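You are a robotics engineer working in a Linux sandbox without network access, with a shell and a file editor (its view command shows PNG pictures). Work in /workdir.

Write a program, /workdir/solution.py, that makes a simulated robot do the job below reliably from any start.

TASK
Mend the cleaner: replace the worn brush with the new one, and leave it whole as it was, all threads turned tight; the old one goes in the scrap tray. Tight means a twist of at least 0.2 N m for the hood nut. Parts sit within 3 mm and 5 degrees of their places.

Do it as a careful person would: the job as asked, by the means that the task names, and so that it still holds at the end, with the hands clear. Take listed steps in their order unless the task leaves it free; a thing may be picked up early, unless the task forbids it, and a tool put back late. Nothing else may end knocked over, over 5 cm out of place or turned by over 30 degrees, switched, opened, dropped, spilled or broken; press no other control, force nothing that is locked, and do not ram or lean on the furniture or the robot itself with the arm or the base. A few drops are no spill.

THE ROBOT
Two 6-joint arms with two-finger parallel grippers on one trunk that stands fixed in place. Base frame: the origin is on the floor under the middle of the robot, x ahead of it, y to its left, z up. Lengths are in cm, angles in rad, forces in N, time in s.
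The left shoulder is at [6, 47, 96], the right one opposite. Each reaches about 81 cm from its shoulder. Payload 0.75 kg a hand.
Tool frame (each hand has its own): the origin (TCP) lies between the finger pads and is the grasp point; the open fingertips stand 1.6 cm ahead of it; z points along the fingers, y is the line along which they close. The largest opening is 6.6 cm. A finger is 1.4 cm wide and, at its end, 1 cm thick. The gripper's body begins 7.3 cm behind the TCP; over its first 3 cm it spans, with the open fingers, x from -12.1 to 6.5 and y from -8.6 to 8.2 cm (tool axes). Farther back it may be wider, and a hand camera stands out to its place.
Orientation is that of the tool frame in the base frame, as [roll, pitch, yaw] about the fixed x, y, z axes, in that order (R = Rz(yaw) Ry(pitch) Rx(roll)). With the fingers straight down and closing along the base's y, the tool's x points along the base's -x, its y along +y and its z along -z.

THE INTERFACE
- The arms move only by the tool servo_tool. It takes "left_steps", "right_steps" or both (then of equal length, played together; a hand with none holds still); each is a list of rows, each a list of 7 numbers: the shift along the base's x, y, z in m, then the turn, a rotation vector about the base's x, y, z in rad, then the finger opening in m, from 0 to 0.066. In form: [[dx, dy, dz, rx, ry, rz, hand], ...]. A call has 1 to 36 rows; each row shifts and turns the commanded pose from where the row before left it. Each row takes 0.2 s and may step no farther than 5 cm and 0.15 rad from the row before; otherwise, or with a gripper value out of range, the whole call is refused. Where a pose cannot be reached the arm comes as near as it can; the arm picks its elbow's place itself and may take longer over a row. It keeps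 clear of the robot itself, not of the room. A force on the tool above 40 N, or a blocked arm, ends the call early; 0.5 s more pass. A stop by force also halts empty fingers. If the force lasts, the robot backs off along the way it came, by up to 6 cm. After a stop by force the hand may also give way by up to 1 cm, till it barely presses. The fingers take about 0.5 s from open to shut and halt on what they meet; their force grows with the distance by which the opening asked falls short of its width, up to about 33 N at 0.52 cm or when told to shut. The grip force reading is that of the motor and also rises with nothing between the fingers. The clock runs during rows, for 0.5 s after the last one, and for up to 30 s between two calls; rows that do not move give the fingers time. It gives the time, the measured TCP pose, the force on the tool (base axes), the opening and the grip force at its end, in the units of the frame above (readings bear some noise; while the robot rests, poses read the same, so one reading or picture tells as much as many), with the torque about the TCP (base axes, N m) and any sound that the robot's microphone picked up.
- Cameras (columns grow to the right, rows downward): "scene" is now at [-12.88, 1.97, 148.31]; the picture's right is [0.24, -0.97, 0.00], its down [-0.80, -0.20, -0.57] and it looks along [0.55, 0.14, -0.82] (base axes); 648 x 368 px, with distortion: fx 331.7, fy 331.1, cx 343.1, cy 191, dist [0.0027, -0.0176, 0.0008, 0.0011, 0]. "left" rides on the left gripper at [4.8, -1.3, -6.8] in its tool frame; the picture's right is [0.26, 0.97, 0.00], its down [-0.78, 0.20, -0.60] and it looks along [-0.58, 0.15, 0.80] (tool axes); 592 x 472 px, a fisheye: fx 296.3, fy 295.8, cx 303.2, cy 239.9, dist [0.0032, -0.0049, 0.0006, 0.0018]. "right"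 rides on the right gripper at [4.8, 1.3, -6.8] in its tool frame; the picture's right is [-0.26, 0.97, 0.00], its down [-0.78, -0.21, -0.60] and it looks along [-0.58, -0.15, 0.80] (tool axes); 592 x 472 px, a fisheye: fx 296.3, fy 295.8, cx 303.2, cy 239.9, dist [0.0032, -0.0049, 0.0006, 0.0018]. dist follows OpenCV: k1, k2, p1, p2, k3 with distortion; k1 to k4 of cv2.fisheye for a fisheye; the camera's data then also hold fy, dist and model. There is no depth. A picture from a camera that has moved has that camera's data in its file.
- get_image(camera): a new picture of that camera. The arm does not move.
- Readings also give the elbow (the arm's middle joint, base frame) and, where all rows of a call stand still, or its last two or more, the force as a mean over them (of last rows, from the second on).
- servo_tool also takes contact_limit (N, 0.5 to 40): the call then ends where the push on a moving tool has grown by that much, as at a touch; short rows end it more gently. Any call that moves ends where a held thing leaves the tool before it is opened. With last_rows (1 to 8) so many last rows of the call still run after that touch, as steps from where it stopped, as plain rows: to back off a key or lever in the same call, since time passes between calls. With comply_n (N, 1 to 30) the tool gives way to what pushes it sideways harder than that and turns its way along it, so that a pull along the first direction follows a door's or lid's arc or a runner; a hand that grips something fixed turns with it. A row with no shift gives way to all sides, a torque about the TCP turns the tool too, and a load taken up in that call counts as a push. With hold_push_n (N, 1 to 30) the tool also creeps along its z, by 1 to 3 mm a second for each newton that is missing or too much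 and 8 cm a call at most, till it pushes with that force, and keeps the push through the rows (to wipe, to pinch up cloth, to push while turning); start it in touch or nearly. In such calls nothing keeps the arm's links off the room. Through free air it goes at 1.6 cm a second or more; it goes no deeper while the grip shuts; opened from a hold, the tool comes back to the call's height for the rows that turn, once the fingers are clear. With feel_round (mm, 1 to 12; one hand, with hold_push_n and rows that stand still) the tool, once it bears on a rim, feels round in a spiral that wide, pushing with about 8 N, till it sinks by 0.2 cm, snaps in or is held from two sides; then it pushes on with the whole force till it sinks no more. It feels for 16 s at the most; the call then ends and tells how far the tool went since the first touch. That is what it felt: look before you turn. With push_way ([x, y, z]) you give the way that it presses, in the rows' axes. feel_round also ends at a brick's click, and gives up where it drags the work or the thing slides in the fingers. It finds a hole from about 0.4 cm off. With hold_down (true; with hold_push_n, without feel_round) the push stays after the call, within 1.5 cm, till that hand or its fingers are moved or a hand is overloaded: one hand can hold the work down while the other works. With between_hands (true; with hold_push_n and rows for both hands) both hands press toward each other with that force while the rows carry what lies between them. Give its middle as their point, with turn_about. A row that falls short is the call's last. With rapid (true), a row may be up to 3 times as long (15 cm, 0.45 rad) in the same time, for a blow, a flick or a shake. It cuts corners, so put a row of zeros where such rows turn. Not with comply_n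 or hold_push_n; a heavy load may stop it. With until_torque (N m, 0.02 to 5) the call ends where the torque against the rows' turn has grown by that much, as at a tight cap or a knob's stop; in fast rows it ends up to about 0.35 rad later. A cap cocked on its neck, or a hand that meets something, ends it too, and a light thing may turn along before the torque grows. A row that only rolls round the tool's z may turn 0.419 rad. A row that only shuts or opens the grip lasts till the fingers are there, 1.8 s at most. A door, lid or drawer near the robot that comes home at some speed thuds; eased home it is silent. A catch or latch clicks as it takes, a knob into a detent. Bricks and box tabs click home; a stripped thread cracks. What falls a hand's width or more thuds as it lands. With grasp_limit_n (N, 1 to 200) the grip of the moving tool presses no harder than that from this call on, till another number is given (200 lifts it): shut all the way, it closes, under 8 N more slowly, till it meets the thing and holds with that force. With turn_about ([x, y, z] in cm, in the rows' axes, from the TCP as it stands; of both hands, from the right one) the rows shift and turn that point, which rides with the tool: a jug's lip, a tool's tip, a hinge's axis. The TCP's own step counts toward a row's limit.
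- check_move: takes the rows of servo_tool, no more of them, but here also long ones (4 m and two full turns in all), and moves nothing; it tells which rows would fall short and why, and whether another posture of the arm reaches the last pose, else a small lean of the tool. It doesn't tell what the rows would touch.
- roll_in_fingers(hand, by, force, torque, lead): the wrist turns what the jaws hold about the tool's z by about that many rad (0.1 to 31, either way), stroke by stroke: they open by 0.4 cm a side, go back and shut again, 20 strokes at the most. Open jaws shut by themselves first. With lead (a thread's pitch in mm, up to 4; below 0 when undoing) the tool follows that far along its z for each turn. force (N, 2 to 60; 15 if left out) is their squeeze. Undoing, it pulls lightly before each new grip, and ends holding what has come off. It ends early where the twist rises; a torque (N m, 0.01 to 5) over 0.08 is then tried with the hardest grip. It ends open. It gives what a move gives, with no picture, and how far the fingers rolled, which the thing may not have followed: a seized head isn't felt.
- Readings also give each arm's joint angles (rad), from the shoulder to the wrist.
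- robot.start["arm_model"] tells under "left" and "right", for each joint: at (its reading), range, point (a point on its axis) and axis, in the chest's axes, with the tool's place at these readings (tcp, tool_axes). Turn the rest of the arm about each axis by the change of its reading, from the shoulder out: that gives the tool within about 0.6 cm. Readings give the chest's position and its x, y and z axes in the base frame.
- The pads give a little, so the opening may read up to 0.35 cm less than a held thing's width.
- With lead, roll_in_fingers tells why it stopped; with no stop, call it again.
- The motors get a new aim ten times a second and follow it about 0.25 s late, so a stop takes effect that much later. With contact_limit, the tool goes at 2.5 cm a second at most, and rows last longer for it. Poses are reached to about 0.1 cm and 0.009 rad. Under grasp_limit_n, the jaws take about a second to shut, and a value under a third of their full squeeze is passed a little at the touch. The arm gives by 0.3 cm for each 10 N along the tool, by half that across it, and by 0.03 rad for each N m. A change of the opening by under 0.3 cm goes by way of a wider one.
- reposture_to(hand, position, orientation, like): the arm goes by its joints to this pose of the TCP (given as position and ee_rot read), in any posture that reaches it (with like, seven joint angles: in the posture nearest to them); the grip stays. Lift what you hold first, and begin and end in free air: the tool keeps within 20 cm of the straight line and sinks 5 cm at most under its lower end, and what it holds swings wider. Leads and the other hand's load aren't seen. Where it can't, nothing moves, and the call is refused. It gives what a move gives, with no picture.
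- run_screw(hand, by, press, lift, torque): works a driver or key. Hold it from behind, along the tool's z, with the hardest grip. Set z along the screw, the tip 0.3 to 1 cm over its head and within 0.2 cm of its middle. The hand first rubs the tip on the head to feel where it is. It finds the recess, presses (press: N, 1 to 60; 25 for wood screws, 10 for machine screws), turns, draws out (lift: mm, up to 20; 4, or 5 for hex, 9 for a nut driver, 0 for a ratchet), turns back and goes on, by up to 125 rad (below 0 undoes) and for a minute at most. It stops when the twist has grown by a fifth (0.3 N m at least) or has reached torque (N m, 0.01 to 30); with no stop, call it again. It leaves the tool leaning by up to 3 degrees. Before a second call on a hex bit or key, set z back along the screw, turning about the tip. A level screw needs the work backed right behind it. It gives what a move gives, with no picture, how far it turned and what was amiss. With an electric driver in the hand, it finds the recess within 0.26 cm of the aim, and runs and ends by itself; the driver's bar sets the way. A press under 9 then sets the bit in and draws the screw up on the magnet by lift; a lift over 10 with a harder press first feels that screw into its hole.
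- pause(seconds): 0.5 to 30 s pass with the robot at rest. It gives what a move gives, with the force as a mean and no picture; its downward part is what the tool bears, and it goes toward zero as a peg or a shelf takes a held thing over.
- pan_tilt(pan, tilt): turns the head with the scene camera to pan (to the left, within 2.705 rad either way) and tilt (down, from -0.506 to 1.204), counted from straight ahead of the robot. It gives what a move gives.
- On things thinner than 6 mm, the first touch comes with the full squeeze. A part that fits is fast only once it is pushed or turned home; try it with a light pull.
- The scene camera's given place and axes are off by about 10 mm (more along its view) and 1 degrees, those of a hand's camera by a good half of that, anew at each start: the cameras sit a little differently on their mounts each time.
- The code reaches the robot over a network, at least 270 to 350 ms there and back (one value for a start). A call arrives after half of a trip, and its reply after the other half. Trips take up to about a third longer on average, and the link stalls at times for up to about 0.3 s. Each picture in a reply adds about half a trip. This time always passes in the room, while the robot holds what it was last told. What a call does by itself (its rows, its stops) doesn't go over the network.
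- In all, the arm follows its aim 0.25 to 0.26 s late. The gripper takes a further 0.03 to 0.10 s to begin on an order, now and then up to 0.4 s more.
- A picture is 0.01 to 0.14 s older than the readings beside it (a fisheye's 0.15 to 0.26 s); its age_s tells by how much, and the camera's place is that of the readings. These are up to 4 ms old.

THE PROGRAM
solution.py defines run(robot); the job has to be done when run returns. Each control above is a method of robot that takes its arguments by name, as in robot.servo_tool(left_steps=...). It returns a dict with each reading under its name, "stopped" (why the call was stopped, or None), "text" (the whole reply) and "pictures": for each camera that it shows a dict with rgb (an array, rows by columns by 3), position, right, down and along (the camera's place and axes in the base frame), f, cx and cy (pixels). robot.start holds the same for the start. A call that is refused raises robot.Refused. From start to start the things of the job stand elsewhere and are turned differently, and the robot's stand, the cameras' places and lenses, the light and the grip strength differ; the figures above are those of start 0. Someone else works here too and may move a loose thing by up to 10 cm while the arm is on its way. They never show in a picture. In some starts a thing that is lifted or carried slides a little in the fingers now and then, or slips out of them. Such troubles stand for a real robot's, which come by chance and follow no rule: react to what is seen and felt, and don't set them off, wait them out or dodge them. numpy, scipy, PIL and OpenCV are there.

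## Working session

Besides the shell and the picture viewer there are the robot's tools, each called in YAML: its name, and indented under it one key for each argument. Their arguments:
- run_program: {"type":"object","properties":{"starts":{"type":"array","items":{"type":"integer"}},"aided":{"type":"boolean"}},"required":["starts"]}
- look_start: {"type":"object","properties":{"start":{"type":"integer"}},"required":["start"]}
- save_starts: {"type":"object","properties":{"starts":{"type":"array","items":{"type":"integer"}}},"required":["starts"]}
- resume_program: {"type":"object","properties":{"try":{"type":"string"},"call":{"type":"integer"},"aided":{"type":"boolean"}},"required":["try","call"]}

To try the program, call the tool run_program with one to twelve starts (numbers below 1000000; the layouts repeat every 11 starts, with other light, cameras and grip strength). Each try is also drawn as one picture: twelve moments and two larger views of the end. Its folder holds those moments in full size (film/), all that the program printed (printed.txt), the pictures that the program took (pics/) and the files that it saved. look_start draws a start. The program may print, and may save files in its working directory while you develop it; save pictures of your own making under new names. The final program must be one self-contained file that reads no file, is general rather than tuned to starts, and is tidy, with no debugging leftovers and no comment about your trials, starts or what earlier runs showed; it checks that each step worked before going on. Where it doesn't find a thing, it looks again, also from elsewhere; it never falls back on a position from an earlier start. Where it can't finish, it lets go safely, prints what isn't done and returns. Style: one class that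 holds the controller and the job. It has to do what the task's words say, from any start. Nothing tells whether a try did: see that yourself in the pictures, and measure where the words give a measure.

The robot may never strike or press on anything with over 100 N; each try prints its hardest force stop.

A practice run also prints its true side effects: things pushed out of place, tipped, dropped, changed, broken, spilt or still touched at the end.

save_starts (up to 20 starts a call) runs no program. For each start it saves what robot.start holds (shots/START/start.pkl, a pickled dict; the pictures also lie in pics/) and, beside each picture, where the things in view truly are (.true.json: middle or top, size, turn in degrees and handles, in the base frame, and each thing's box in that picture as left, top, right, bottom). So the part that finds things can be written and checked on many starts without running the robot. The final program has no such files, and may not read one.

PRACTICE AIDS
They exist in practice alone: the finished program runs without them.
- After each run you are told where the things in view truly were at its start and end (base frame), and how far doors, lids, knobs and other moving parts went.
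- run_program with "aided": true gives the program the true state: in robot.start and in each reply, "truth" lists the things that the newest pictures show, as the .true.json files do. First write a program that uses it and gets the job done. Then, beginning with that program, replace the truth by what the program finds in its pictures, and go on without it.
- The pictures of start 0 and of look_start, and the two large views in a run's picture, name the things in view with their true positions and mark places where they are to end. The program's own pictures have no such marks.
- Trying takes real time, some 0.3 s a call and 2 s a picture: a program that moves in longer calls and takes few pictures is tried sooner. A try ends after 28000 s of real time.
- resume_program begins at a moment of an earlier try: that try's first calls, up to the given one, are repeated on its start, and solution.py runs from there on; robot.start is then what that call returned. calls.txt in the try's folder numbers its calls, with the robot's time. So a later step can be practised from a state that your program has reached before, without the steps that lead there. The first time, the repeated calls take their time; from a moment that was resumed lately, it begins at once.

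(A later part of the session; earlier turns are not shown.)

run_program:
  starts: [0,7,2,8]
  aided: true

```text
start 0: the program ran to its end; ended at 843 s after 381 calls; force stops 0; side effects: none; picture: runs/023_start0/film.png
truly, at the start (base frame, cm): new brush middle [52.4, 38.8, 76.3], turned 24.0 degrees; brush hood middle [52.0, 18.7, 81.3], turned -135.0 degrees; splash guard middle [52.0, 18.7, 84.8], turned -135.0 degrees; hood nut middle [55.9, 22.7, 85.9], turned -135.0 degrees; hood nut middle [48.0, 14.8, 85.9], turned -135.0 degrees; scrap top [34.3, 11.0, 74.4], turned -135.0 degrees; scrap tray middle [34.3, 11.0, 75.2], turned -135.0 degrees; leaflet middle [69.9, 2.6, 87.3], turned -142.0 degrees
truly, at the end (base frame, cm): fitted brush middle [53.2, 20.0, 80.7], turned -135.0 degrees; new brush middle [50.8, 17.5, 80.7], turned 24.0 degrees; bearing bridge middle [52.0, 18.7, 83.7], turned -135.0 degrees; brush hood middle [44.4, 26.4, 77.0], turned -135.0 degrees; splash guard middle [60.0, 36.3, 74.4], turned -135.0 degrees; hood nut middle [29.1, 18.4, 74.7], turned -94.0 degrees; hood nut middle [33.7, 21.3, 74.7], turned -60.0 degrees; worn brush middle [34.4, 10.7, 76.7], turned -135.0 degrees; scrap top [34.3, 10.9, 74.4], turned -135.0 degrees; scrap tray middle [34.3, 10.9, 75.2], turned -135.0 degrees; hold-down bar middle [73.2, 40.0, 74.6], turned -46.0 degrees; leaflet middle [69.9, 2.6, 87.3], turned -142.0 degrees; hold-down bar middle [76.7, 43.5, 74.6], turned -45.0 degrees; red-ended solar panel middle [74.6, 59.1, 75.5], turned -45.0 degrees
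mishap a pose is out of the arm's reach
mishap the hood has moved
mishap the hood has moved
mishap the hood has moved
mishap the hood has moved
FAILED at step 10 RuntimeError('the hood has moved')
calls 381 t 842.4 real 965 cpu 79

start 7: the program ran to its end; ended at 162 s after 72 calls; force stops 2, the hardest at 40 N; side effects: bu nut1 is still touched; picture: runs/023_start7/film.png
truly, at the start (base frame, cm): new brush middle [50.6, 28.8, 76.3], turned 52.0 degrees; brush hood middle [55.5, 15.2, 81.3], turned -135.0 degrees; splash guard middle [55.5, 15.2, 84.8], turned -135.0 degrees; hood nut middle [59.5, 19.2, 85.9], turned -135.0 degrees; hood nut middle [51.5, 11.2, 85.9], turned -135.0 degrees; scrap top [42.2, 9.4, 74.6], turned -134.0 degrees; scrap tray middle [42.2, 9.4, 75.5], turned -134.0 degrees
truly, at the end (base frame, cm): fitted brush middle [56.7, 16.4, 80.7], turned -135.0 degrees; new brush middle [50.6, 28.8, 76.3], turned 52.0 degrees; bearing bridge middle [55.5, 15.2, 83.7], turned -135.0 degrees; brush hood middle [55.5, 15.2, 81.3], turned -135.0 degrees; splash guard middle [55.5, 15.2, 84.8], turned -135.0 degrees; hood nut middle [59.5, 19.2, 85.9], turned -135.0 degrees; hood nut middle [51.5, 11.2, 86.3], turned -148.0 degrees; scrap top [42.2, 9.4, 74.6], turned -134.0 degrees; scrap tray middle [42.2, 9.4, 75.5], turned -134.0 degrees; leaflet middle [80.1, -11.5, 87.3], turned -136.0 degrees; hold-down bar middle [76.7, 36.4, 74.6], turned -46.0 degrees
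mishap stopped in row 7 (left hand): the force on the tool passed its limit at 40 N (the readings are from after the stop); the commanded pose is now the measured one
FAILED at step 1 RuntimeError('stopped in row 6 (left hand): the force on the tool passed its limit at 40 N (the readings are from after the stop); the commanded pose is now the measured one')
calls 72 t 161.5 real 193 cpu 14

start 2: the program ran to its end; ended at 532 s after 226 calls; force stops 0; side effects: bu hood is still touched; picture: runs/023_start2/film.png
truly, at the start (base frame, cm): new brush middle [65.5, 11.0, 76.3], turned -133.0 degrees; brush hood middle [52.0, 11.7, 81.3], turned -135.0 degrees; splash guard middle [52.0, 11.7, 84.8], turned -135.0 degrees; hood nut middle [55.9, 15.6, 85.9], turned -135.0 degrees; hood nut middle [48.0, 7.7, 85.9], turned -135.0 degrees; scrap top [42.9, -0.5, 74.6], turned 5.0 degrees; scrap tray middle [42.9, -0.5, 75.5], turned 5.0 degrees
truly, at the end (base frame, cm): fitted brush middle [53.2, 12.9, 80.7], turned -135.0 degrees; new brush middle [65.5, 11.0, 76.3], turned -133.0 degrees; bearing bridge middle [52.0, 11.7, 83.7], turned -135.0 degrees; brush hood middle [52.2, 11.6, 92.0], turned -135.0 degrees; splash guard middle [32.2, 7.5, 74.4], turned -134.0 degrees; hood nut middle [56.8, 24.9, 74.7], turned -75.0 degrees; hood nut middle [48.3, 30.8, 74.7], turned -79.0 degrees; worn brush middle [50.8, 10.5, 80.7], turned -135.0 degrees; scrap top [42.9, -0.5, 74.6], turned 5.0 degrees; scrap tray middle [42.9, -0.5, 75.5], turned 5.0 degrees; leaflet middle [76.6, -9.9, 87.3], turned -152.0 degrees; hold-down bar middle [73.2, 32.9, 74.6], turned -46.0 degrees; hold-down bar middle [76.7, 36.4, 74.6], turned -45.0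 degrees
mishap there is no room on the bench for the hood
mishap there is no room on the bench for the hood
mishap there is no room on the bench for the hood
mishap there is no room on the bench for the hood
mishap there is no room on the bench for the hood
FAILED at step 4 RuntimeError('there is no room on the bench for the hood')
calls 226 t 495.9 real 679 cpu 82

start 8: the program ran to its end; ended at 825 s after 348 calls; force stops 0; side effects: bu worn is still touched; picture: runs/023_start8/film.png
truly, at the start (base frame, cm): new brush middle [38.0, 9.5, 76.3], turned -131.0 degrees; brush hood middle [52.0, 11.7, 81.3], turned -135.0 degrees; splash guard middle [52.0, 11.7, 84.8], turned -135.0 degrees; hood nut middle [55.9, 15.6, 85.9], turned -135.0 degrees; hood nut middle [48.0, 7.7, 85.9], turned -135.0 degrees; scrap top [52.9, -0.6, 74.4], turned 110.0 degrees; scrap tray middle [52.9, -0.6, 75.2], turned 110.0 degrees
truly, at the end (base frame, cm): fitted brush middle [53.2, 12.9, 80.7], turned -135.0 degrees; new brush middle [38.0, 9.5, 76.3], turned -131.0 degrees; bearing bridge middle [57.8, 32.8, 74.4], turned -135.0 degrees; brush hood middle [45.7, 20.8, 77.0], turned -135.0 degrees; splash guard middle [30.9, 11.5, 74.4], turned -135.0 degrees; hood nut middle [56.9, 24.9, 74.7], turned -78.0 degrees; hood nut middle [49.8, 31.9, 74.7], turned -79.0 degrees; worn brush middle [44.7, 19.0, 90.9], turned 133.0 degrees; scrap top [52.9, -0.6, 74.4], turned 110.0 degrees; scrap tray middle [52.9, -0.6, 75.2], turned 110.0 degrees; hold-down bar middle [73.2, 32.9, 74.6], turned -46.0 degrees; leaflet middle [71.1, -11.3, 87.3], turned -131.0 degrees; hold-down bar middle [76.7, 36.4, 74.6], turned -45.0 degrees
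mishap a pose is out of the arm's reach
mishap a pose is out of the arm's reach
mishap a pose is out of the arm's reach
mishap a pose is out of the arm's reach
mishap a pose is out of the arm's reach
FAILED at step 7 RuntimeError("a pose is out of the arm's reach")
calls 348 t 824.2 real 977 cpu 64
```

```bash
cd /workdir; cut -c1-200 runs/023_start7/log.txt | sed -n 20,140p
```

```text
[  13   19.3]   search 0.64 [ 2.    1.5  10.4  -3.44  0.  ] 0.6s
[  13   19.3]   fitc m=0.93 [-9.26 -0.29 30.06]
[  13   19.3]   look m=0.92 hand [  -3.86    1.1    22.26 -178.05    3.93] corr [-0.   -0.   -0.01] 2.2deg
[  14   26.4]   move 9 [  -3.02   -0.86   18.59 -111.42    6.65] err [ 0.11  0.07 -0.32] dq [ -1.82  -2.93  16.27  -0.59 -12.23   1.28] F [ 6.1 -4.4  0.6] gap 6.58
[  15   26.4]   look m=0.90 hand [  -2.97   -0.81   18.41 -111.26    6.82] corr [-0.05 -0.02  0.14] 0.2deg
[  16   33.0]   move 21 [  2.95  -0.81  17.58 -53.7    9.26] err [ 0.23  0.   -0.24] dq [-3.25  8.79 -9.06 -1.45  3.68 -6.15] F [-0.4  0.8 -1.4] gap 6.58
[  17   33.0]   look m=0.92 hand [  3.1   -0.73  17.24 -53.77   9.08] corr [-0.08  0.08 -0.1 ] 0.5deg
[  18   39.1]   move 17 [ -3.     4.    16.6  134.16   0.  ] err [-0.01  0.04 -0.3 ] dq [ 0.49  0.35  9.41 -1.12 -9.1   1.85] F [ 6.6 -4.6 -0.4] gap 6.58
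[  19   39.1]   look m=0.92 hand [ -2.89   4.14  16.35 134.03   0.04] corr [0.12 0.1  0.05] 0.2deg
[  19   39.1] stand True [55.4  15.16 73.81 44.39  0.  ]
[  19   39.1] > scene_view
[  20   45.5]   move 16 [  2.72  39.09  38.19 135.61   0.  ] err [-0.12  0.08  0.29] dq [ 2.41 -5.66 -5.32 -1.05  6.28  6.43] F [-4.4  1.2 -4.8] gap 6.58
[  21   45.5]   fitc m=0.85 [-56.88  41.34  74.25]
[  21   45.5] search 0.89 [-13.2   5.2   0.    2.9   0. ] 1.0s
[  21   45.5] spot tray True m=0.83 [-13.2    5.24  -0.     1.64   0.05]
[  21   45.5] search 0.37 [ 6.8 13.   0.   0.   0. ] 0.0s
[  21   45.5] spot brush False m=0.00 [0.  0.  4.4 0.  0. ]
[  21   45.5] > find brush
[  21   45.5]   > scene_view
[  22   49.6]     move 3 [  2.72  39.09  38.19 135.61   0.  ] err [ 0.17 -0.24 -0.08] dq [ 0.41 12.34 -7.32  0.95  0.28 -0.57] F [ 2.8  0.2 -0.1] gap 6.58
[  23   49.6]     fitc m=0.86 [-56.96  41.38  74.29]
[  23   49.6]   search 0.37 [ 6.8 13.   0.   0.   0. ] 0.0s
[  23   49.6]   spot brush False m=0.00 [0.  0.  4.4 0.  0. ]
[  24   56.8]   move 23 [  -0.03    0.11   18.59 -179.94    5.46] err [ 0.06 -0.01  0.4 ] dq [  1.08   0.42 -13.9   -5.9   11.78   1.97] F [-12.9   8.4  -3.6] gap 6.58
[  25   56.8]      TRUE fitted brush [(1.7, -0.0, 6.7, 0.0, 0)]
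[  25   56.8]   look m=0.96 hand [  -0.      0.07   18.94 -179.83    5.48] corr [-0.03 -0.04 -0.05] 0.1deg
[  25   56.8]   search 0.74 [ 6.4 13.2  0.   0.   0. ] 0.0s
[  25   56.8]   spot brush True m=0.94 [ 6.21 13.22 -0.    0.    0.05]
[  26   56.8]      TRUE red-ended solar panel [(44.55, 12.45, 1.5, 90.0, 0)]
[  26   61.4]   move 10 [  6.21  13.22  16.2  180.     0.  ] err [-0.04 -0.15 -0.19] dq [ 2.43  5.8  -3.15 -1.12 -3.37  2.85] F [ 4.5 -1.6 -2.8] gap 6.58
[  27   61.4]   look m=0.89 hand [   6.32   12.92   16.13 -179.93    0.12] corr [ 0.15 -0.14  0.11] 0.1deg
[  27   61.4]   search 0.54 [ 6.46 13.22  0.    0.    0.  ] 0.0s
[  27   61.4]   spot brush True m=0.97 [ 6.18 13.18 -0.04  0.01  0.04]
[  27   61.4] > plan_parking hood
[  27   61.4] parking [-5. 15.  0.  0.  0.]
[  27   61.4] > plan_parking guard
[  27   61.4] parking [19. 16.  0.  0.  0.]
[  27   61.4] > plan_parking bridge
[  27   61.4] parking [20. 10.  0.  0.  0.]
[  27   61.4] > plan_parking nut
[  27   61.4] parking [-16.  15.   0.   0.   0.]
[  27   61.4] > plan_parking nut
[  27   61.4] parking [-21.  14.   0.   0.   0.]
[  27   61.4] == step 1
[  27   61.4] > unscrew nut
[  28   64.0]   fingers 4.1 {} 4.1 0.0 [   6.33   12.99   16.13 -179.97    0.18]
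[  29   70.2]   move 22 [ -5.61   0.04  16.2  -45.13   1.43] err [-0.07  0.09  0.45] dq [  0.77 -12.65   9.17   0.75  -0.36  -2.89] F [ 3.2 -1.9  2.4] gap 4.1
[  30   72.4]   move 3 [ -5.61   0.03  15.3  -45.13   1.09] err [ 0.05  0.05 -0.3 ] dq [-1.23  1.02  8.05  0.75 -6.31  2.  ] F [ 13.9 -11.1   1.2] gap 4.1
[  31   72.4]   look m=0.85 hand [ -5.56   0.15  14.91 -44.85   0.82] corr [-0.01  0.07 -0.09] 0.2deg
[  32   75.6]   move 4 [ -5.6    0.02  13.3  -45.04   0.53] err [ 0.09  0.08 -0.37] dq [-1.13  0.51 11.39 -1.51 -9.37  1.  ] F [ 14.5 -12.3   1.2] gap 4.1
[  33   77.9]   move 3 [ -5.6    0.02  13.3  -45.04   0.53] err [ 0.09  0.07 -0.01] dq [-1.13  0.51 -0.61 -1.51  3.63 -3.  ] F [-9.7  7.  -2.5] gap 4.1
[  34   79.2]   fingers 0 {} 2.33 33.1 [ -5.55   0.05  13.29 -45.15   0.49]
[  35   83.1]   roll 2.5 {} ->2.491 [  -5.65    0.03   13.43 -119.12    0.32] twist -0.07 gap 2.33
[  36   85.5]   push 4 [  -5.65    0.03   14.63 -119.12    0.43] err [-0.    0.02 -1.16] dq [ -0.    13.31  12.83  -0.   -18.18   1.11] F [-16.   11.9 -14.2] gap 2.33
[  38   87.8]   fingers 4.1 {} 4.16 0.0 [  -5.65    0.08   13.48 -119.06    0.24]
[  39   90.0]   move 3 [  -5.65    0.09   13.88 -119.06    0.2 ] err [-0.01  0.07 -0.19] dq [-0.    2.17  2.14 -0.    0.36  0.04] F [ 3.  -3.1 -0.3] gap 4.16
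[  40   93.7]   roll -2.5 {} ->-2.494 [ -5.7    0.15  13.84 -44.74   0.65] twist -0.02 gap 4.16
[  41   93.7]   look m=0.78 hand [ -5.71   0.11  13.93 -44.79   0.59] corr [-0.01 -0.04  0.09] 0.1deg
[  42   97.0]   move 3 [ -5.61   0.02  13.38 -45.08   0.53] err [-0.03 -0.05 -0.23] dq [ 1.12  3.5   1.   -1.55 -4.85 -1.  ] F [ 9.6 -6.9 -0.5] gap 4.16
[  43   97.0]      TRUE hood nut [(5.66, -0.0, 11.9, 0.0, 0), (-5.66, -0.0, 12.0, -75.0, 0)]
[  43   98.2]   fingers 0 {} 2.4 33.1 [ -5.6   -0.    13.21 -45.22   0.73]
[  44  101.9]   roll 2.5 {} ->2.491 [  -5.66    0.03   13.21 -119.18    0.13] twist -0.03 gap 2.4
[  45  104.3]   push 4 [  -5.66    0.04   14.41 -119.18    0.23] err [ 0.   -0.   -1.19] dq [ -0.    14.15  12.21  -0.   -18.99   0.11] F [ -5.5   4.2 -15.3] gap 2.4
[  47  106.7]   fingers 4.1 {} 4.11 0.0 [  -5.66    0.04   13.22 -119.18    0.25]
[  48  109.0]   move 3 [  -5.66    0.04   13.62 -119.18    0.25] err [-0.    0.02  0.02] dq [-0.    1.21 -3.01 -0.    3.79  0.04] F [ 8.4 -6.1  1.4] gap 4.11
[  49  112.6]   roll -2.5 {} ->-2.496 [ -5.69   0.09  13.64 -44.91   0.71] twist 0.02 gap 4.11
[  50  112.6]   look m=0.85 hand [ -5.71   0.06  13.64 -44.95   0.65] corr [-0.02 -0.03  0.  ] 0.1deg
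[  51  115.0]   fingers 0 {} 2.36 33.0 [ -5.7    0.02  13.64 -45.12   0.58]
[  52  118.7]   roll 2.5 {} ->2.492 [  -5.61    0.08   13.64 -119.04    0.35] twist -0.04 gap 2.36
[  53  121.2]   push 4 [  -5.62    0.1    14.84 -119.04    0.28] err [ 0.   -0.04 -1.06] dq [ -0.    16.75   2.94   0.01 -11.72   4.  ] F [ -3.7   3.6 -14.7] gap 2.36
[  55  123.6]   fingers 4.1 {} 4.16 0.2 [  -5.61    0.06   13.93 -118.92    0.18]
[  56  125.9]   move 3 [  -5.61    0.07   14.33 -118.92    0.09] err [ 0.05 -0.08 -0.07] dq [-0.    6.06 -9.23 -2.    2.67 -0.  ] F [11.4 -8.4  0.5] gap 4.16
[  57  129.7]   roll -2.5 {} ->-2.498 [ -5.62   0.12  13.99 -44.95   0.57] twist 0.02 gap 4.16
[  58  129.7]   look m=0.76 hand [ -5.64   0.13  13.99 -44.95   0.6 ] corr [-0.02  0.01  0.  ] 0.0deg
[  59  133.6]   move 3 [ -5.61   0.02  13.54 -45.09   0.53] err [ 0.04  0.07 -0.48] dq [-0.3   3.19  9.82 -1.37 -8.73 -5.  ] F [11.3 -9.7 -1.2] gap 4.16
[  60  135.9]   move 3 [ -5.61   0.02  13.54 -45.09   0.53] err [ 0.05 -0.07  0.12] dq [-0.3   1.19 -6.18 -1.37  2.27 -5.  ] F [ 15.1 -10.6   1. ] gap 4.16
[  61  135.9]      TRUE hood nut [(5.66, -0.0, 11.9, 0.0, 0), (-5.66, -0.0, 12.1, 135.0, 0)]
[  61  137.1]   fingers 0 {} 2.39 33.0 [ -5.6    0.01  13.51 -45.36   0.49]
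[  62  141.0]   roll 2.5 {} ->2.494 [  -5.62    0.02   13.54 -118.93    0.09] twist -0.06 gap 2.39
[  63  143.4]   push 4 [  -5.63    0.04   14.74 -118.93    0.4 ] err [-0.04  0.03 -1.13] dq [ -0.    16.74   5.35   2.   -10.55   2.03] F [-16.1  12.7 -15.2] gap 2.39
[  65  145.9]   fingers 4.1 {} 4.09 0.1 [  -5.67    0.07   13.55 -118.81    0.34]
[  66  148.1]   move 3 [  -5.67    0.07   13.95 -118.81    0.21] err [-0.05  0.06 -0.34] dq [-0.    3.21  5.27  2.   -3.86 -0.01] F [ 18.8 -15.1   0.1] gap 4.09
[  67  151.9]   roll -2.5 {} ->-2.494 [ -5.67   0.04  13.88 -44.72   0.44] twist -0.01 gap 4.09
[  68  151.9]   look m=0.85 hand [ -5.69   0.03  13.86 -44.73   0.42] corr [-0.02 -0.01 -0.02] 0.0deg
[  69  151.9]      TRUE hood nut [(5.66, -0.0, 11.9, 0.0, 0), (-5.66, -0.0, 12.2, 61.0, 0)]
[  69  153.9]   fingers 0 {} 2.34 33.4 [ -5.73   0.05  13.77 -44.95   0.35]
[  70  157.6]   roll 2.5 {} ->2.492 [  -5.62    0.11   13.74 -118.93    0.47] twist -0.06 gap 2.34
[  71  157.6]   !! servo_tool stopped in row 7 (left hand): the force on the tool passed its limit at 40 N (the readings are from after the stop); the commanded pose is now the measured one []
[  71  159.7]   push 4 [  -5.63    0.13   14.94 -118.93    0.37] err [ 0.   -0.03 -1.12] dq [  0.    16.73   5.    -0.   -13.66   1.92] F [ 11.5 -10.1   3.1] gap 2.34
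[  71  159.7] MISHAP stopped in row 7 (left hand): the force on the tool passed its limit at 40 N (the readings are from after the stop); the commanded pose is now the measured one
[  72  159.7] !! servo_tool stopped in row 6 (left hand): the force on the tool passed its limit at 40 N (the readings are from after the stop); the commanded pose is now the measured one []
[  72  161.5] push 5 [  -5.63    0.16   16.85 -118.82    1.48] err [-0.01 -0.07 -3.03] dq [  0.    50.08   4.56   0.99 -25.68  -0.21] F [ 7.9 -6.5  2. ] gap 2.34
[  72  161.5] Traceback (most recent call last):
  File "/workdir/dev/mender.py", line 1089, in persist
    return step(*arguments)
  File "/workdir/dev/mender.py", line 1101, in bring
    self.unscrew(thing)
    ~~~~~~~~~~~~^^^^^^^
  File "/workdir/dev/dbg.py", line 95, in g
    try: r=getattr(super(Dbg,s),name)(*a,**k)
           ~~~~~~~~~~~~~~~~~~~~~~~~~~^^^^^^^^
  File "/workdir/dev/mender.py", line 1033, in unscrew
    if self.comes_off():
       ~~~~~~~~~~~~~~^^
  File "/workdir/dev/mender.py", line 1019, in comes_off
    self.glide(frame(UP * 1.2) @ start, pace=0.6, free=False)
    ~~~~~~~~~~^^^^^^^^^^^^^^^^^^^^^^^^^^^^^^^^^^^^^^^^^^^^^^^
  File "/workdir/dev/mender.py", line 443, in glide
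    self.follow(path[1:], free)
    ~~~~~~~~~~~^^^^^^^^^^^^^^^^
  File "/workdir/dev/dbg.py", line 74, in follow
    try: super().follow(path,free)
         ~~~~~~~~~~~~~~^^^^^^^^^^^
  File "/workdir/dev/mender.py", line 407, in follow
    raise RuntimeError(self.reading["stopped"])
RuntimeError: stopped in row 7 (left hand): the force on the tool passed its limit at 40 N (the readings are from after the stop); the commanded pose is now the measured one

During handling of the above exception, another exception occurred:

Traceback (most recent call last):
  File "/workdir/dev/dbg.py", line 110, in run
```

```bash
cd /workdir; grep -n "== step" runs/023_start0/log.txt; awk '/== step 2/{f=1} f' runs/023_start0/log.txt | awk '/> plan_parking/{f=1} f' | sed 's/dq \[[^]]*\]//; s/  */ /g' | cut -c1-210 | sed -n 1,150p
```

```text
1:[   0    0.0] == step 0
47:[  21   42.1] == step 1
135:[ 105  227.7] == step 2
224:[ 187  408.4] == step 3
251:[ 206  446.5] == step 4
279:[ 224  483.1] == step 5
304:[ 242  520.4] == step 6
309:[ 244  526.3] == step 7
335:[ 262  565.1] == step 8
375:[ 290  620.0] == step 9
406:[ 312  665.1] == step 10
[ 179 389.2] > plan_parking nut
[ 179 389.2] parking [-16. 16. 0. 0. 0.]
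[ 179 389.2] > put_down
[ 180 394.6] move 14 [-16.11 15.96 16.77 175.25 1.47] err [-0.12 -0.22 0.22] F [ 2.1 -2.9 0.3] gap 2.32
[ 181 397.7] move 7 [-16.11 15.96 5.67 175.25 1.47] err [ 0.05 0.01 -0.06] F [-0.5 1.6 -2.1] gap 2.32
[ 182 397.7] look m=0.50 hand [-16.06 15.97 5.61 175.42 1.52] corr [0. 0. 0.] 0.0deg held m=0.74 [-0.18 0.05 2.17] [ 1.43 -0.37] at [ -15.94 16.01 3.44 -149.83 0.35]
[ 183 401.8] push 9 [-16.12 15.97 1.77 175.23 1.48] err [-0.08 0.09 0.23] F [ 0.3 -1.7 3.3] gap 2.32
[ 185 404.2] fingers 4.1 {} 4.15 0.0 [-16.22 16.07 1.98 175.38 1.51]
[ 186 408.4] push 12 [-16.22 16.07 16.2 175.38 1.51] err [-0.13 -0.02 0.27] F [ 1.9 -2. 0.4] gap 4.15
[ 187 408.4] look m=0.50 hand [-16.35 16.05 16.47 175.41 1.6 ] corr [0. 0. 0.] 0.0deg
[ 187 408.4] search 1.00 [-16.33 15.85 0. 0. 0. ] 0.0s
[ 187 408.4] spot nut True m=0.93 [-16.39 15.96 -0.03 -0. 0.01]
[ 187 408.4] == step 3
[ 187 408.4] > pick guard
[ 188 410.4] fingers 4.800000000000001 {} 4.84 0.1 [-16.31 16.05 16.47 175.47 1.6 ]
[ 189 414.4] move 12 [ 0.35 0. 16.2 -180. 0. ] err [ 0.06 0.2 -0.19] F [11.1 -7.9 0.3] gap 4.84
[ 190 416.6] move 3 [ 0.35 0. 14. -180. 0. ] err [-0.23 -0.07 -0.11] F [ 7.6 -4.7 -1.3] gap 4.84
[ 191 416.6] look m=0.87 hand [ 0.07 -0.09 13.92 179.98 0.29] corr [-0.04 -0.02 0.03] 0.1deg
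[ 192 419.5] move 3 [ 0.31 0.02 13.4 -179.98 0.02] err [ 0.01 -0.02 -0.03] F [-1.4 2. -1. ] gap 4.84
[ 193 421.7] move 3 [ 0.31 0.02 12.15 -179.98 0.02] err [-0.06 0.01 0.23] F [-0.2 0.4 0.1] gap 4.84
[ 194 423.9] move 3 [ 0.31 0.02 12.15 -179.98 0.02] err [-0.06 -0.02 -0. ] F [-5.3 2.4 -2.7] gap 4.84
[ 195 423.9] TRUE splash guard [(-0.07, 0.07, 10.8, 0.0, 0)]
[ 195 425.2] fingers 0 {} 3.11 33.4 [ 0.21 0.03 12.14 -179.86 0.25]
[ 196 427.8] push 5 [ 0.21 0.03 16.35 -179.86 0.25] err [-0.05 0.04 -0.2 ] F [ 6.9 -4.9 -0.1] gap 3.11
[ 197 427.8] look m=0.50 hand [ 0.16 0.09 16.14 -179.78 0.64] corr [ 0. 0.01 -0.01] 0.1deg held m=0.84 [0.29 0.01 1.75] [ 0.39 -0.45 0.31] at [-0.14 0.11 14.39 -0.09 0.1 ]
[ 198 427.8] look m=0.50 hand [ 0.16 0.1 16.13 -179.75 0.65] corr [ 0. 0. -0.] 0.0deg held m=0.85 [0.3 0. 1.74] [ 0.48 -0.44 0.29] at [-0.15 0.11 14.4 -0.04 0.03]
[ 198 427.8] > plan_parking guard
[ 198 427.8] parking [18. 7. 0. 0. 0.]
[ 198 427.8] > put_down
[ 199 427.8] TRUE red-ended solar panel [(44.55, 12.59, 1.5, 90.0, 0), (51.27, 12.52, 1.5, -92.0, 0), (57.98, 12.59, 1.5, -90.0, 0)]
[ 199 432.9] move 9 [ 18.31 6.99 16.34 -179.71 0.65] err [0.01 0.06 0.18] F [ 2.8 0.2 -0.8] gap 3.11
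[ 200 435.9] move 7 [ 18.31 6.99 5.24 -179.71 0.65] err [ 0.03 -0.06 -0.04] F [-4.2 0.8 -1.5] gap 3.11
[ 201 435.9] look m=0.50 hand [ 18.35 6.93 5.19 -179.54 0.78] corr [0. 0. 0.] 0.0deg held m=0.85 [0.3 0. 1.72] [ 0.29 -0.68 0.32] at [18.02 6.94 3.48 0.13 0.17]
[ 202 440.1] push 9 [ 18.32 6.99 1.32 -179.67 0.74] err [-0. -0.03 0.43] F [-8.8 1.2 5.1] gap 3.11
[ 204 442.5] fingers 4.800000000000001 {} 4.83 0.0 [ 18.29 6.94 1.74 -179.64 0.96]
[ 205 446.5] push 12 [ 18.29 6.94 16.2 -179.64 0.96] err [-0.08 -0.17 -0.39] F [17.3 -4.1 1. ] gap 4.83
[ 206 446.5] look m=0.50 hand [ 18.21 6.78 15.81 -179.45 1.1 ] corr [0. 0. 0.] 0.0deg
[ 206 446.5] search 1.00 [17.87 6.72 0. -0.02 0. ] 0.0s
[ 206 446.5] spot guard True m=0.97 [17.97 6.76 0.08 -0.12 0. ]
[ 206 446.5] == step 4
[ 206 446.5] > pick hood
[ 207 449.3] fingers 6.800000000000001 {} 6.61 0.1 [ 18.27 6.83 15.75 -179.47 0.94]
[ 208 452.8] move 9 [ 0.35 0. 16.2 -180. 0. ] err [-0.19 -0.01 -0.53] F [14.3 -8.2 0.6] gap 6.61
[ 209 455.0] move 3 [ 0.35 0. 13.2 -180. 0. ] err [ 0.06 -0.14 -0.02] F [11.8 -6.5 -0.6] gap 6.61
[ 210 455.0] look m=0.64 hand [ 0.4 -0.15 13.15 -179.95 0.12] corr [-0.01 -0.01 -0.03] 0.1deg
[ 211 457.9] move 3 [ 0.35 0.02 12.61 179.98 0.02] err [ 0. 0.02 -0.22] F [ 6.8 -3.6 -2.9] gap 6.61
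[ 212 460.3] move 4 [ 0.35 0.02 9.91 179.98 0.02] err [ 0.05 -0.03 0.2 ] F [ 0. -0.7 -0.1] gap 6.61
[ 213 460.3] TRUE brush hood [(0.0, -0.0, 7.4, 0.0, 0)]
[ 213 462.0] fingers 0 {} 5.16 33.1 [ 0.4 0.01 10.17 -179.89 0.04]
[ 214 465.4] push 9 [ 0.4 0.01 20.46 -179.89 0.04] err [-0.09 -0.05 -0.22] F [14. -7.7 2. ] gap 5.16
[ 215 465.4] look m=0.50 hand [ 0.31 -0.04 20.23 -180. 0.27] corr [0. 0. 0.] 0.0deg held m=0.91 [ 0.36 -0.01 5.82] [ 0.23 -0.2 0.21] at [-0.06 -0.02 14.41 -0.21 0.18]
[ 216 465.4] look m=0.50 hand [ 0.31 -0.04 20.23 -180. 0.27] corr [0. 0. 0.] 0.0deg held m=0.85 [ 0.36 -0.01 5.82] [ 0.24 -0.2 0.21] at [-0.06 -0.02 14.41 -0.21 0.17]
[ 216 465.4] > plan_parking hood
[ 216 465.4] parking [ 0. 11. 0. 0. 0.]
[ 216 465.4] > put_down
[ 217 470.1] move 9 [ 0.38 10.99 20.42 -179.79 0.31] err [ 0.01 -0.14 0.19] F [ 0.7 0.1 -2.9] gap 5.16
[ 218 470.1] TRUE red-ended solar panel [(44.55, 12.59, 1.5, 90.0, 0)]
[ 218 473.2] move 7 [ 0.38 10.99 9.32 -179.79 0.31] err [-0.08 0.14 0.16] F [ 0.6 -0.2 -1.4] gap 5.16
[ 219 473.2] TRUE worn brush [(-1.7, -0.0, 6.7, 0.0, 0)]
[ 219 473.2] look m=0.79 hand [ 0.33 11.16 9.45 -179.63 0.48] corr [ 0.02 0.04 -0.03] 0.1deg held m=0.85 [ 0.37 -0.01 5.82] [ 0.16 -0.11 0.14] at [-0.07 11.19 3.63 0.24 0.29]
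[ 220 477.3] push 9 [ 0.38 10.99 5.42 -179.86 0.2 ] err [ 0.03 -0.01 0.43] F [-3.6 1.8 6.2] gap 5.16
[ 222 479.7] fingers 6.800000000000001 {} 6.57 0.1 [ 0.42 10.97 5.89 -179.66 0.2 ]
[ 223 483.1] push 9 [ 0.42 10.97 16.2 -179.66 0.2 ] err [-0.11 0.01 0.11] F [-1. 0.4 -0.4] gap 6.57
[ 224 483.1] look m=0.87 hand [ 0.34 10.96 16.31 -179.91 0.24] corr [ 0.04 -0.02 -0. ] 0.0deg
[ 224 483.1] search 0.21 [ 0.02 10.24 0. 0.2 0. ] 0.0s
[ 224 483.1] search 0.24 [ 2.6 -17.6 0. -8.51 0. ] 1.4s
[ 224 483.1] spot hood False m=0.85 [ 0.02 10.99 0. 0.2 0. ]
[ 224 483.1] == step 5
[ 224 483.1] > pick bridge
[ 225 486.6] fingers 4.0 {} 3.93 0.1 [ 0.34 10.96 16.31 -179.91 0.24]
[ 226 490.0] move 9 [ 0.33 0. 16.2 179.92 0.01] err [-0.1 0.01 -0. ] F [-8.5 4.2 -2.3] gap 3.93
[ 227 492.4] move 4 [ 0.33 0. 12.9 179.92 0.01] err [-0.13 -0.06 -0.39] F [12.7 -7.9 -0.8] gap 3.93
[ 228 492.4] look m=0.87 hand [ 0.21 -0.07 12.57 179.95 0.07] corr [ 0. -0.01 0.06] 0.1deg
[ 229 495.3] move 3 [ 0.31 0.01 11.09 179.98 0.03] err [ 0.17 -0.03 0.26] F [-2.1 1.3 -1.3] gap 3.93
[ 230 497.6] move 3 [ 0.31 0.01 11.09 179.98 0.03] err [ 0.08 0.07 -0.14] F [ 2.1 -1.8 -2.2] gap 3.93
[ 231 497.6] TRUE bearing bridge [(-0.0, 0.14, 9.8, 0.0, 0)]
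[ 231 498.7] fingers 0 {} 2.34 32.7 [ 0.39 0.09 11.12 -179.89 0.14]
[ 232 501.5] push 6 [ 0.39 0.09 16.39 -179.89 0.14] err [-0.11 0.03 -0.06] F [ 4.8 -2.5 0.4] gap 2.34
[ 233 501.5] look m=0.71 hand [ 0.27 0.09 16.35 179.82 0.19] corr [-0.01 -0.03 0.01] 0.1deg held m=0.92 [0.37 0.01 1.61] [ 0.05 -0.15 0.04] at [-0.1 0.1 14.74 -0.22 0.11]
[ 234 501.5] look m=0.65 hand [ 0.26 0.08 16.35 179.83 0.18] corr [-0. -0.01 0.01] 0.0deg held m=0.92 [0.37 0.01 1.61] [ 0.04 -0.15 0.04] at [-0.11 0.1 14.75 -0.21 0.09]
[ 234 501.5] > plan_parking bridge
[ 234 501.5] parking [-17. -5. 0. 0. 0.]
[ 234 501.5] > put_down
[ 235 506.6] move 8 [ -16.63 -4.99 16.21 -179.96 0.62] err [-0.14 0.04 0.11] F [-9.5 12.1 -3.5] gap 2.34
[ 236 509.6] move 7 [ -16.63 -5.01 5.11 -179.96 0.16] err [ 0.18 -0.06 -0.04] F [-7.8 9.8 -1.1] gap 2.34
[ 237 509.6] look m=0.70 hand [-16.53 -5.12 5.11 179.85 0.11] corr [-0.08 -0.06 0.04] 0.2deg held m=0.96 [0.37 0.01 1.62] [ 0.1 -0.39 0.11] at [-16.9 -5.12 3.49 -0.25 0.38]
[ 238 513.8] push 9 [ -16.62 -5.01 1.21 -179.89 0.4 ] err [ 0.06 -0.04 0.38] F [ 3.4 -3.6 2.5] gap 2.34
[ 240 516.4] fingers 4.0 {} 4.04 0.0 [ -16.56 -4.99 1.53 -179.62 0.17]
[ 241 520.4] push 12 [ -16.56 -4.98 16.2 -179.62 0.48] err [-0.07 0.06 -0.08] F [-1.4 1.5 -1.9] gap 4.04
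[ 242 520.4] look m=0.80 hand [ -16.63 -4.88 16.13 -179.64 0.41] corr [0. 0.04 0.01] 0.0deg
[ 242 520.4] search 1.00 [-16.94 -5.18 0. 0.34 0. ] 0.0s
[ 242 520.4] spot bridge True m=0.97 [-16.97 -5.12 0.02 0.31 0.03]
[ 242 520.4] == step 6
[ 242 520.4] > worn_brush
[ 243 526.3] move 17 [-0. 6. 17.6 88.33 0. ] err [-0.01 -0. 0.24] F [-2.8 2.2 -2.5] gap 4.04
[ 244 526.3] look m=0.81 hand [ 0.03 6.11 17.76 88.16 0.12] corr [ 0.05 0.11 -0.08] 0.2deg
[ 244 526.3] worn [-1.73 0. 4.4 0. 0. ]
[ 244 526.3] == step 7
[ 244 526.3] > pick worn brush
[ 245 528.2] fingers 3.1 {} 3.12 0.0 [ 0.02 6.15 17.76 88.16 0.08]
[ 246 532.7] move 13 [ -1.4 -0.03 16.2 -180. 0.01] err [-0.18 -0.09 0.24] F [-11.1 6.9 -1.6] gap 3.12
[ 247 535.1] move 4 [ -1.4 -0.03 11.8 -180. 0.01] err [ 0.01 0. -0.14] F [-5.5 3.4 -1. ] gap 3.12
[ 248 535.1] look m=0.88 hand [ -1.39 -0.09 11.72 180. 0.29] corr [-0. -0.06 0.05] 0.1deg
[ 249 537.9] move 3 [ -1.38 0.02 11.2 -180. 0.03] err [-0.03 -0. 0.18] F [ 3.5 -2.4 1. ] gap 3.12
[ 250 540.4] move 4 [ -1.38 0.02 9.45 -180. 0.03] err [-0.05 0.05 -0.03] F [-8.9 6.2 -2. ] gap 3.12
[ 251 540.4] TRUE worn brush [(-1.77, 0.07, 6.7, 0.0, 1)]
[ 251 541.5] fingers 0 {} 1.44 33.3 [ -1.45 0.01 9.48 179.9 0.15]
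[ 252 545.0] push 9 [ -1.45 0.01 19.68 179.9 0.15] err [-0.02 -0.06 -0.13] F [-7.4 3.9 -3.7] gap 1.44
[ 253 545.0] look m=0.89 hand [ -1.49 -0.03 19.57 179.99 0.24] corr [-0.01 0.02 0.03] 0.0deg held m=0.77 [0.31 0.04 5. ] [ 0.81 -0.33] at [-1.82 0.01 14.58 0.09 0.73]
[ 253 545.0] > scrap worn brush
[ 253 545.0] > find tray
[ 254 548.9] move 8 [ -17.65 6.93 19.59 -179.55 0.92] err [ 0.17 0.09 -0.08] F [-3.1 4.2 -2.8] gap 1.44
[ 255 548.9] look m=0.50 hand [ -17.48 7.01 19.52 -179.53 0.92] corr [-0. -0. 0.] 0.0deg held m=0.77 [0.26 0.05 5.2 ] [-0.02 -0.05] at [-17.82 7.03 14.32 0.57 0.93]
[ 255 548.9] search 1.00 [-18.04 6.93 0. 90.56 0. ] 0.0s
[ 255 548.9] spot tray True m=0.83 [-17.98 6.94 -0.09 90.14 0.06]
[ 255 548.9] > put_down
[ 256 552.0] move 3 [ -17.73 6.9 19.8 -179.96 0.11] err [ 0.01 0. -0.08] F [ 0.3 0.1 -3. ] gap 1.44
[ 257 555.0] move 7 [ -17.73 6.9 9.01 -179.96 0.11] err [ 0.01 -0.05 -0.13] F [ 1.9 -2.4 -2.1] gap 1.44
[ 258 555.0] look m=0.50 hand [-17.71 6.85 8.87 179.72 0.15] corr [0. 0. 0.] 0.0deg held m=0.71 [0.29 0.04 5.07] [ 0.44 -0.31] at [-18. 6.89 3.8 -0.18 0.62]
[ 259 555.0] TRUE scrap tray [(-18.03, 7.0, 1.2, 0.0, 0)]
[ 259 559.1] push 9 [ -17.65 6.93 4.98 -179.97 0.54] err [-0.07 -0.09 0.45] F [-4.3 4.8 4.9] gap 1.44
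[ 261 561.4] fingers 3.1 {} 3.04 0.1 [-17.74 6.77 5.48 179.91 0.89]
[ 262 565.1] push 10 [-17.74 6.77 16.2 179.91 0.89] err [-0.06 -0.09 0.18] F [ 5. -6.4 0.3] gap 3.04
[ 262 565.1] == step 8
[ 262 565.1] > pick brush
[ 263 566.0] fingers 3.1 {} 3.04 0.0 [-17.8 6.69 16.32 179.56 0.91]
[ 263 566.0] > find brush
[ 264 566.0] TRUE red-ended solar panel [(44.55, 12.59, 1.5, 90.0, 0), (51.27, 12.52, 1.5, -92.0, 0)]
[ 264 570.8] move 15 [ 14.86 13.98 16.2 -180. 0.01] err [-0.02 0.02 0.09] F [-1.3 -0.2 -1.2] gap 3.04
[ 265 570.8] look m=0.50 hand [ 14.83 14. 16.29 -179.94 0.31] corr [0. 0. 0.] 0.0deg
[ 265 570.8] search 0.93 [14.76 13.86 0. 0. 0. ] 0.0s
[ 265 570.8] spot brush True m=0.96 [14.5 13.88 -0.01 0. 0.06]
[ 266 574.0] move 3 [ 14.85 13.88 16.2 -180. 0.06] err [-0.11 -0.04 0.21] F [ 2. -1.2 1. ] gap 3.04
[ 267 574.0] TRUE red-ended solar panel [(44.55, 12.59, 1.5, 90.0, 0), (51.27, 12.52, 1.5, -92.0, 0), (57.98, 12.59, 1.5, -90.0, 0)]
[ 267 576.8] move 6 [ 14.85 13.88 7.39 -180. 0.06] err [0.18 0.07 0.01] F [ 2.2 -0.9 -0.7] gap 3.04
[ 268 576.8] look m=0.50 hand [ 15.03 13.95 7.4 -179.96 0.1 ] corr [0. 0. 0.] 0.0deg
[ 268 576.8] search 0.68 [14.75 13.88 0. 0. 0. ] 0.0s
[ 268 576.8] spot brush True m=0.83 [14.48 13.87 0.08 -0.03 0.11]
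[ 269 579.9] move 3 [ 14.83 13.87 6.88 179.97 0.11] err [-0.05 0.07 -0.12] F [-2.2 0.4 -2.4] gap 3.04
[ 270 582.2] move 4 [ 14.83 13.87 5.13 179.97 0.11] err [-0.05 0.07 0.08] F [-7. 0.9 -1.5] gap 3.04
[ 271 582.2] TRUE new brush [(14.57, 13.86, 2.3, 159.0, 1)]
[ 271 583.4] fingers 0 {} 1.37 32.9 [ 14.76 13.87 5.21 -179.96 0.21]
[ 272 583.4] TRUE red-ended solar panel [(44.55, 12.59, 1.5, 90.0, 0), (51.27, 12.52, 1.5, -92.0, 0)]
[ 272 587.5] push 12 [ 14.76 13.87 19.74 -179.96 0.21] err [ 0.06 -0.07 -0.28] F [11.4 -2.4 0.3] gap 1.37
[ 273 587.5] look m=0.50 hand [ 14.82 13.79 19.46 -179.89 0.18] corr [0. 0. 0.] 0.0deg held m=0.82 [0.21 0. 5.26] [-0.63 0.54] at [14.59 13.8 14.2 0.05 0.99]
[ 273 587.5] > fit_on brush
[ 274 591.8] move 10 [ -1.57 -0.05 19.86 -179.95 0.83] err [-0.1 -0.12 0.26] F [-12.2 7.3 -2.9] gap 1.36
[ 275 594.0] move 3 [ -1.57 -0.05 19.86 -179.95 0.83] err [ 0.1 -0. 0.02] F [-6.6 4. -2.6] gap 1.36
[ 275 594.0] > align
[ 276 594.0] look m=0.89 hand [ -1.51 -0.06 19.89 -179.84 0.73] corr [-0.03 -0.01 0.01] 0.0deg held m=0.82 [0.23 0.01 5.19] [-0.37 0.48] at [-1.69 -0.01 14.7 0.1 0.15]
```

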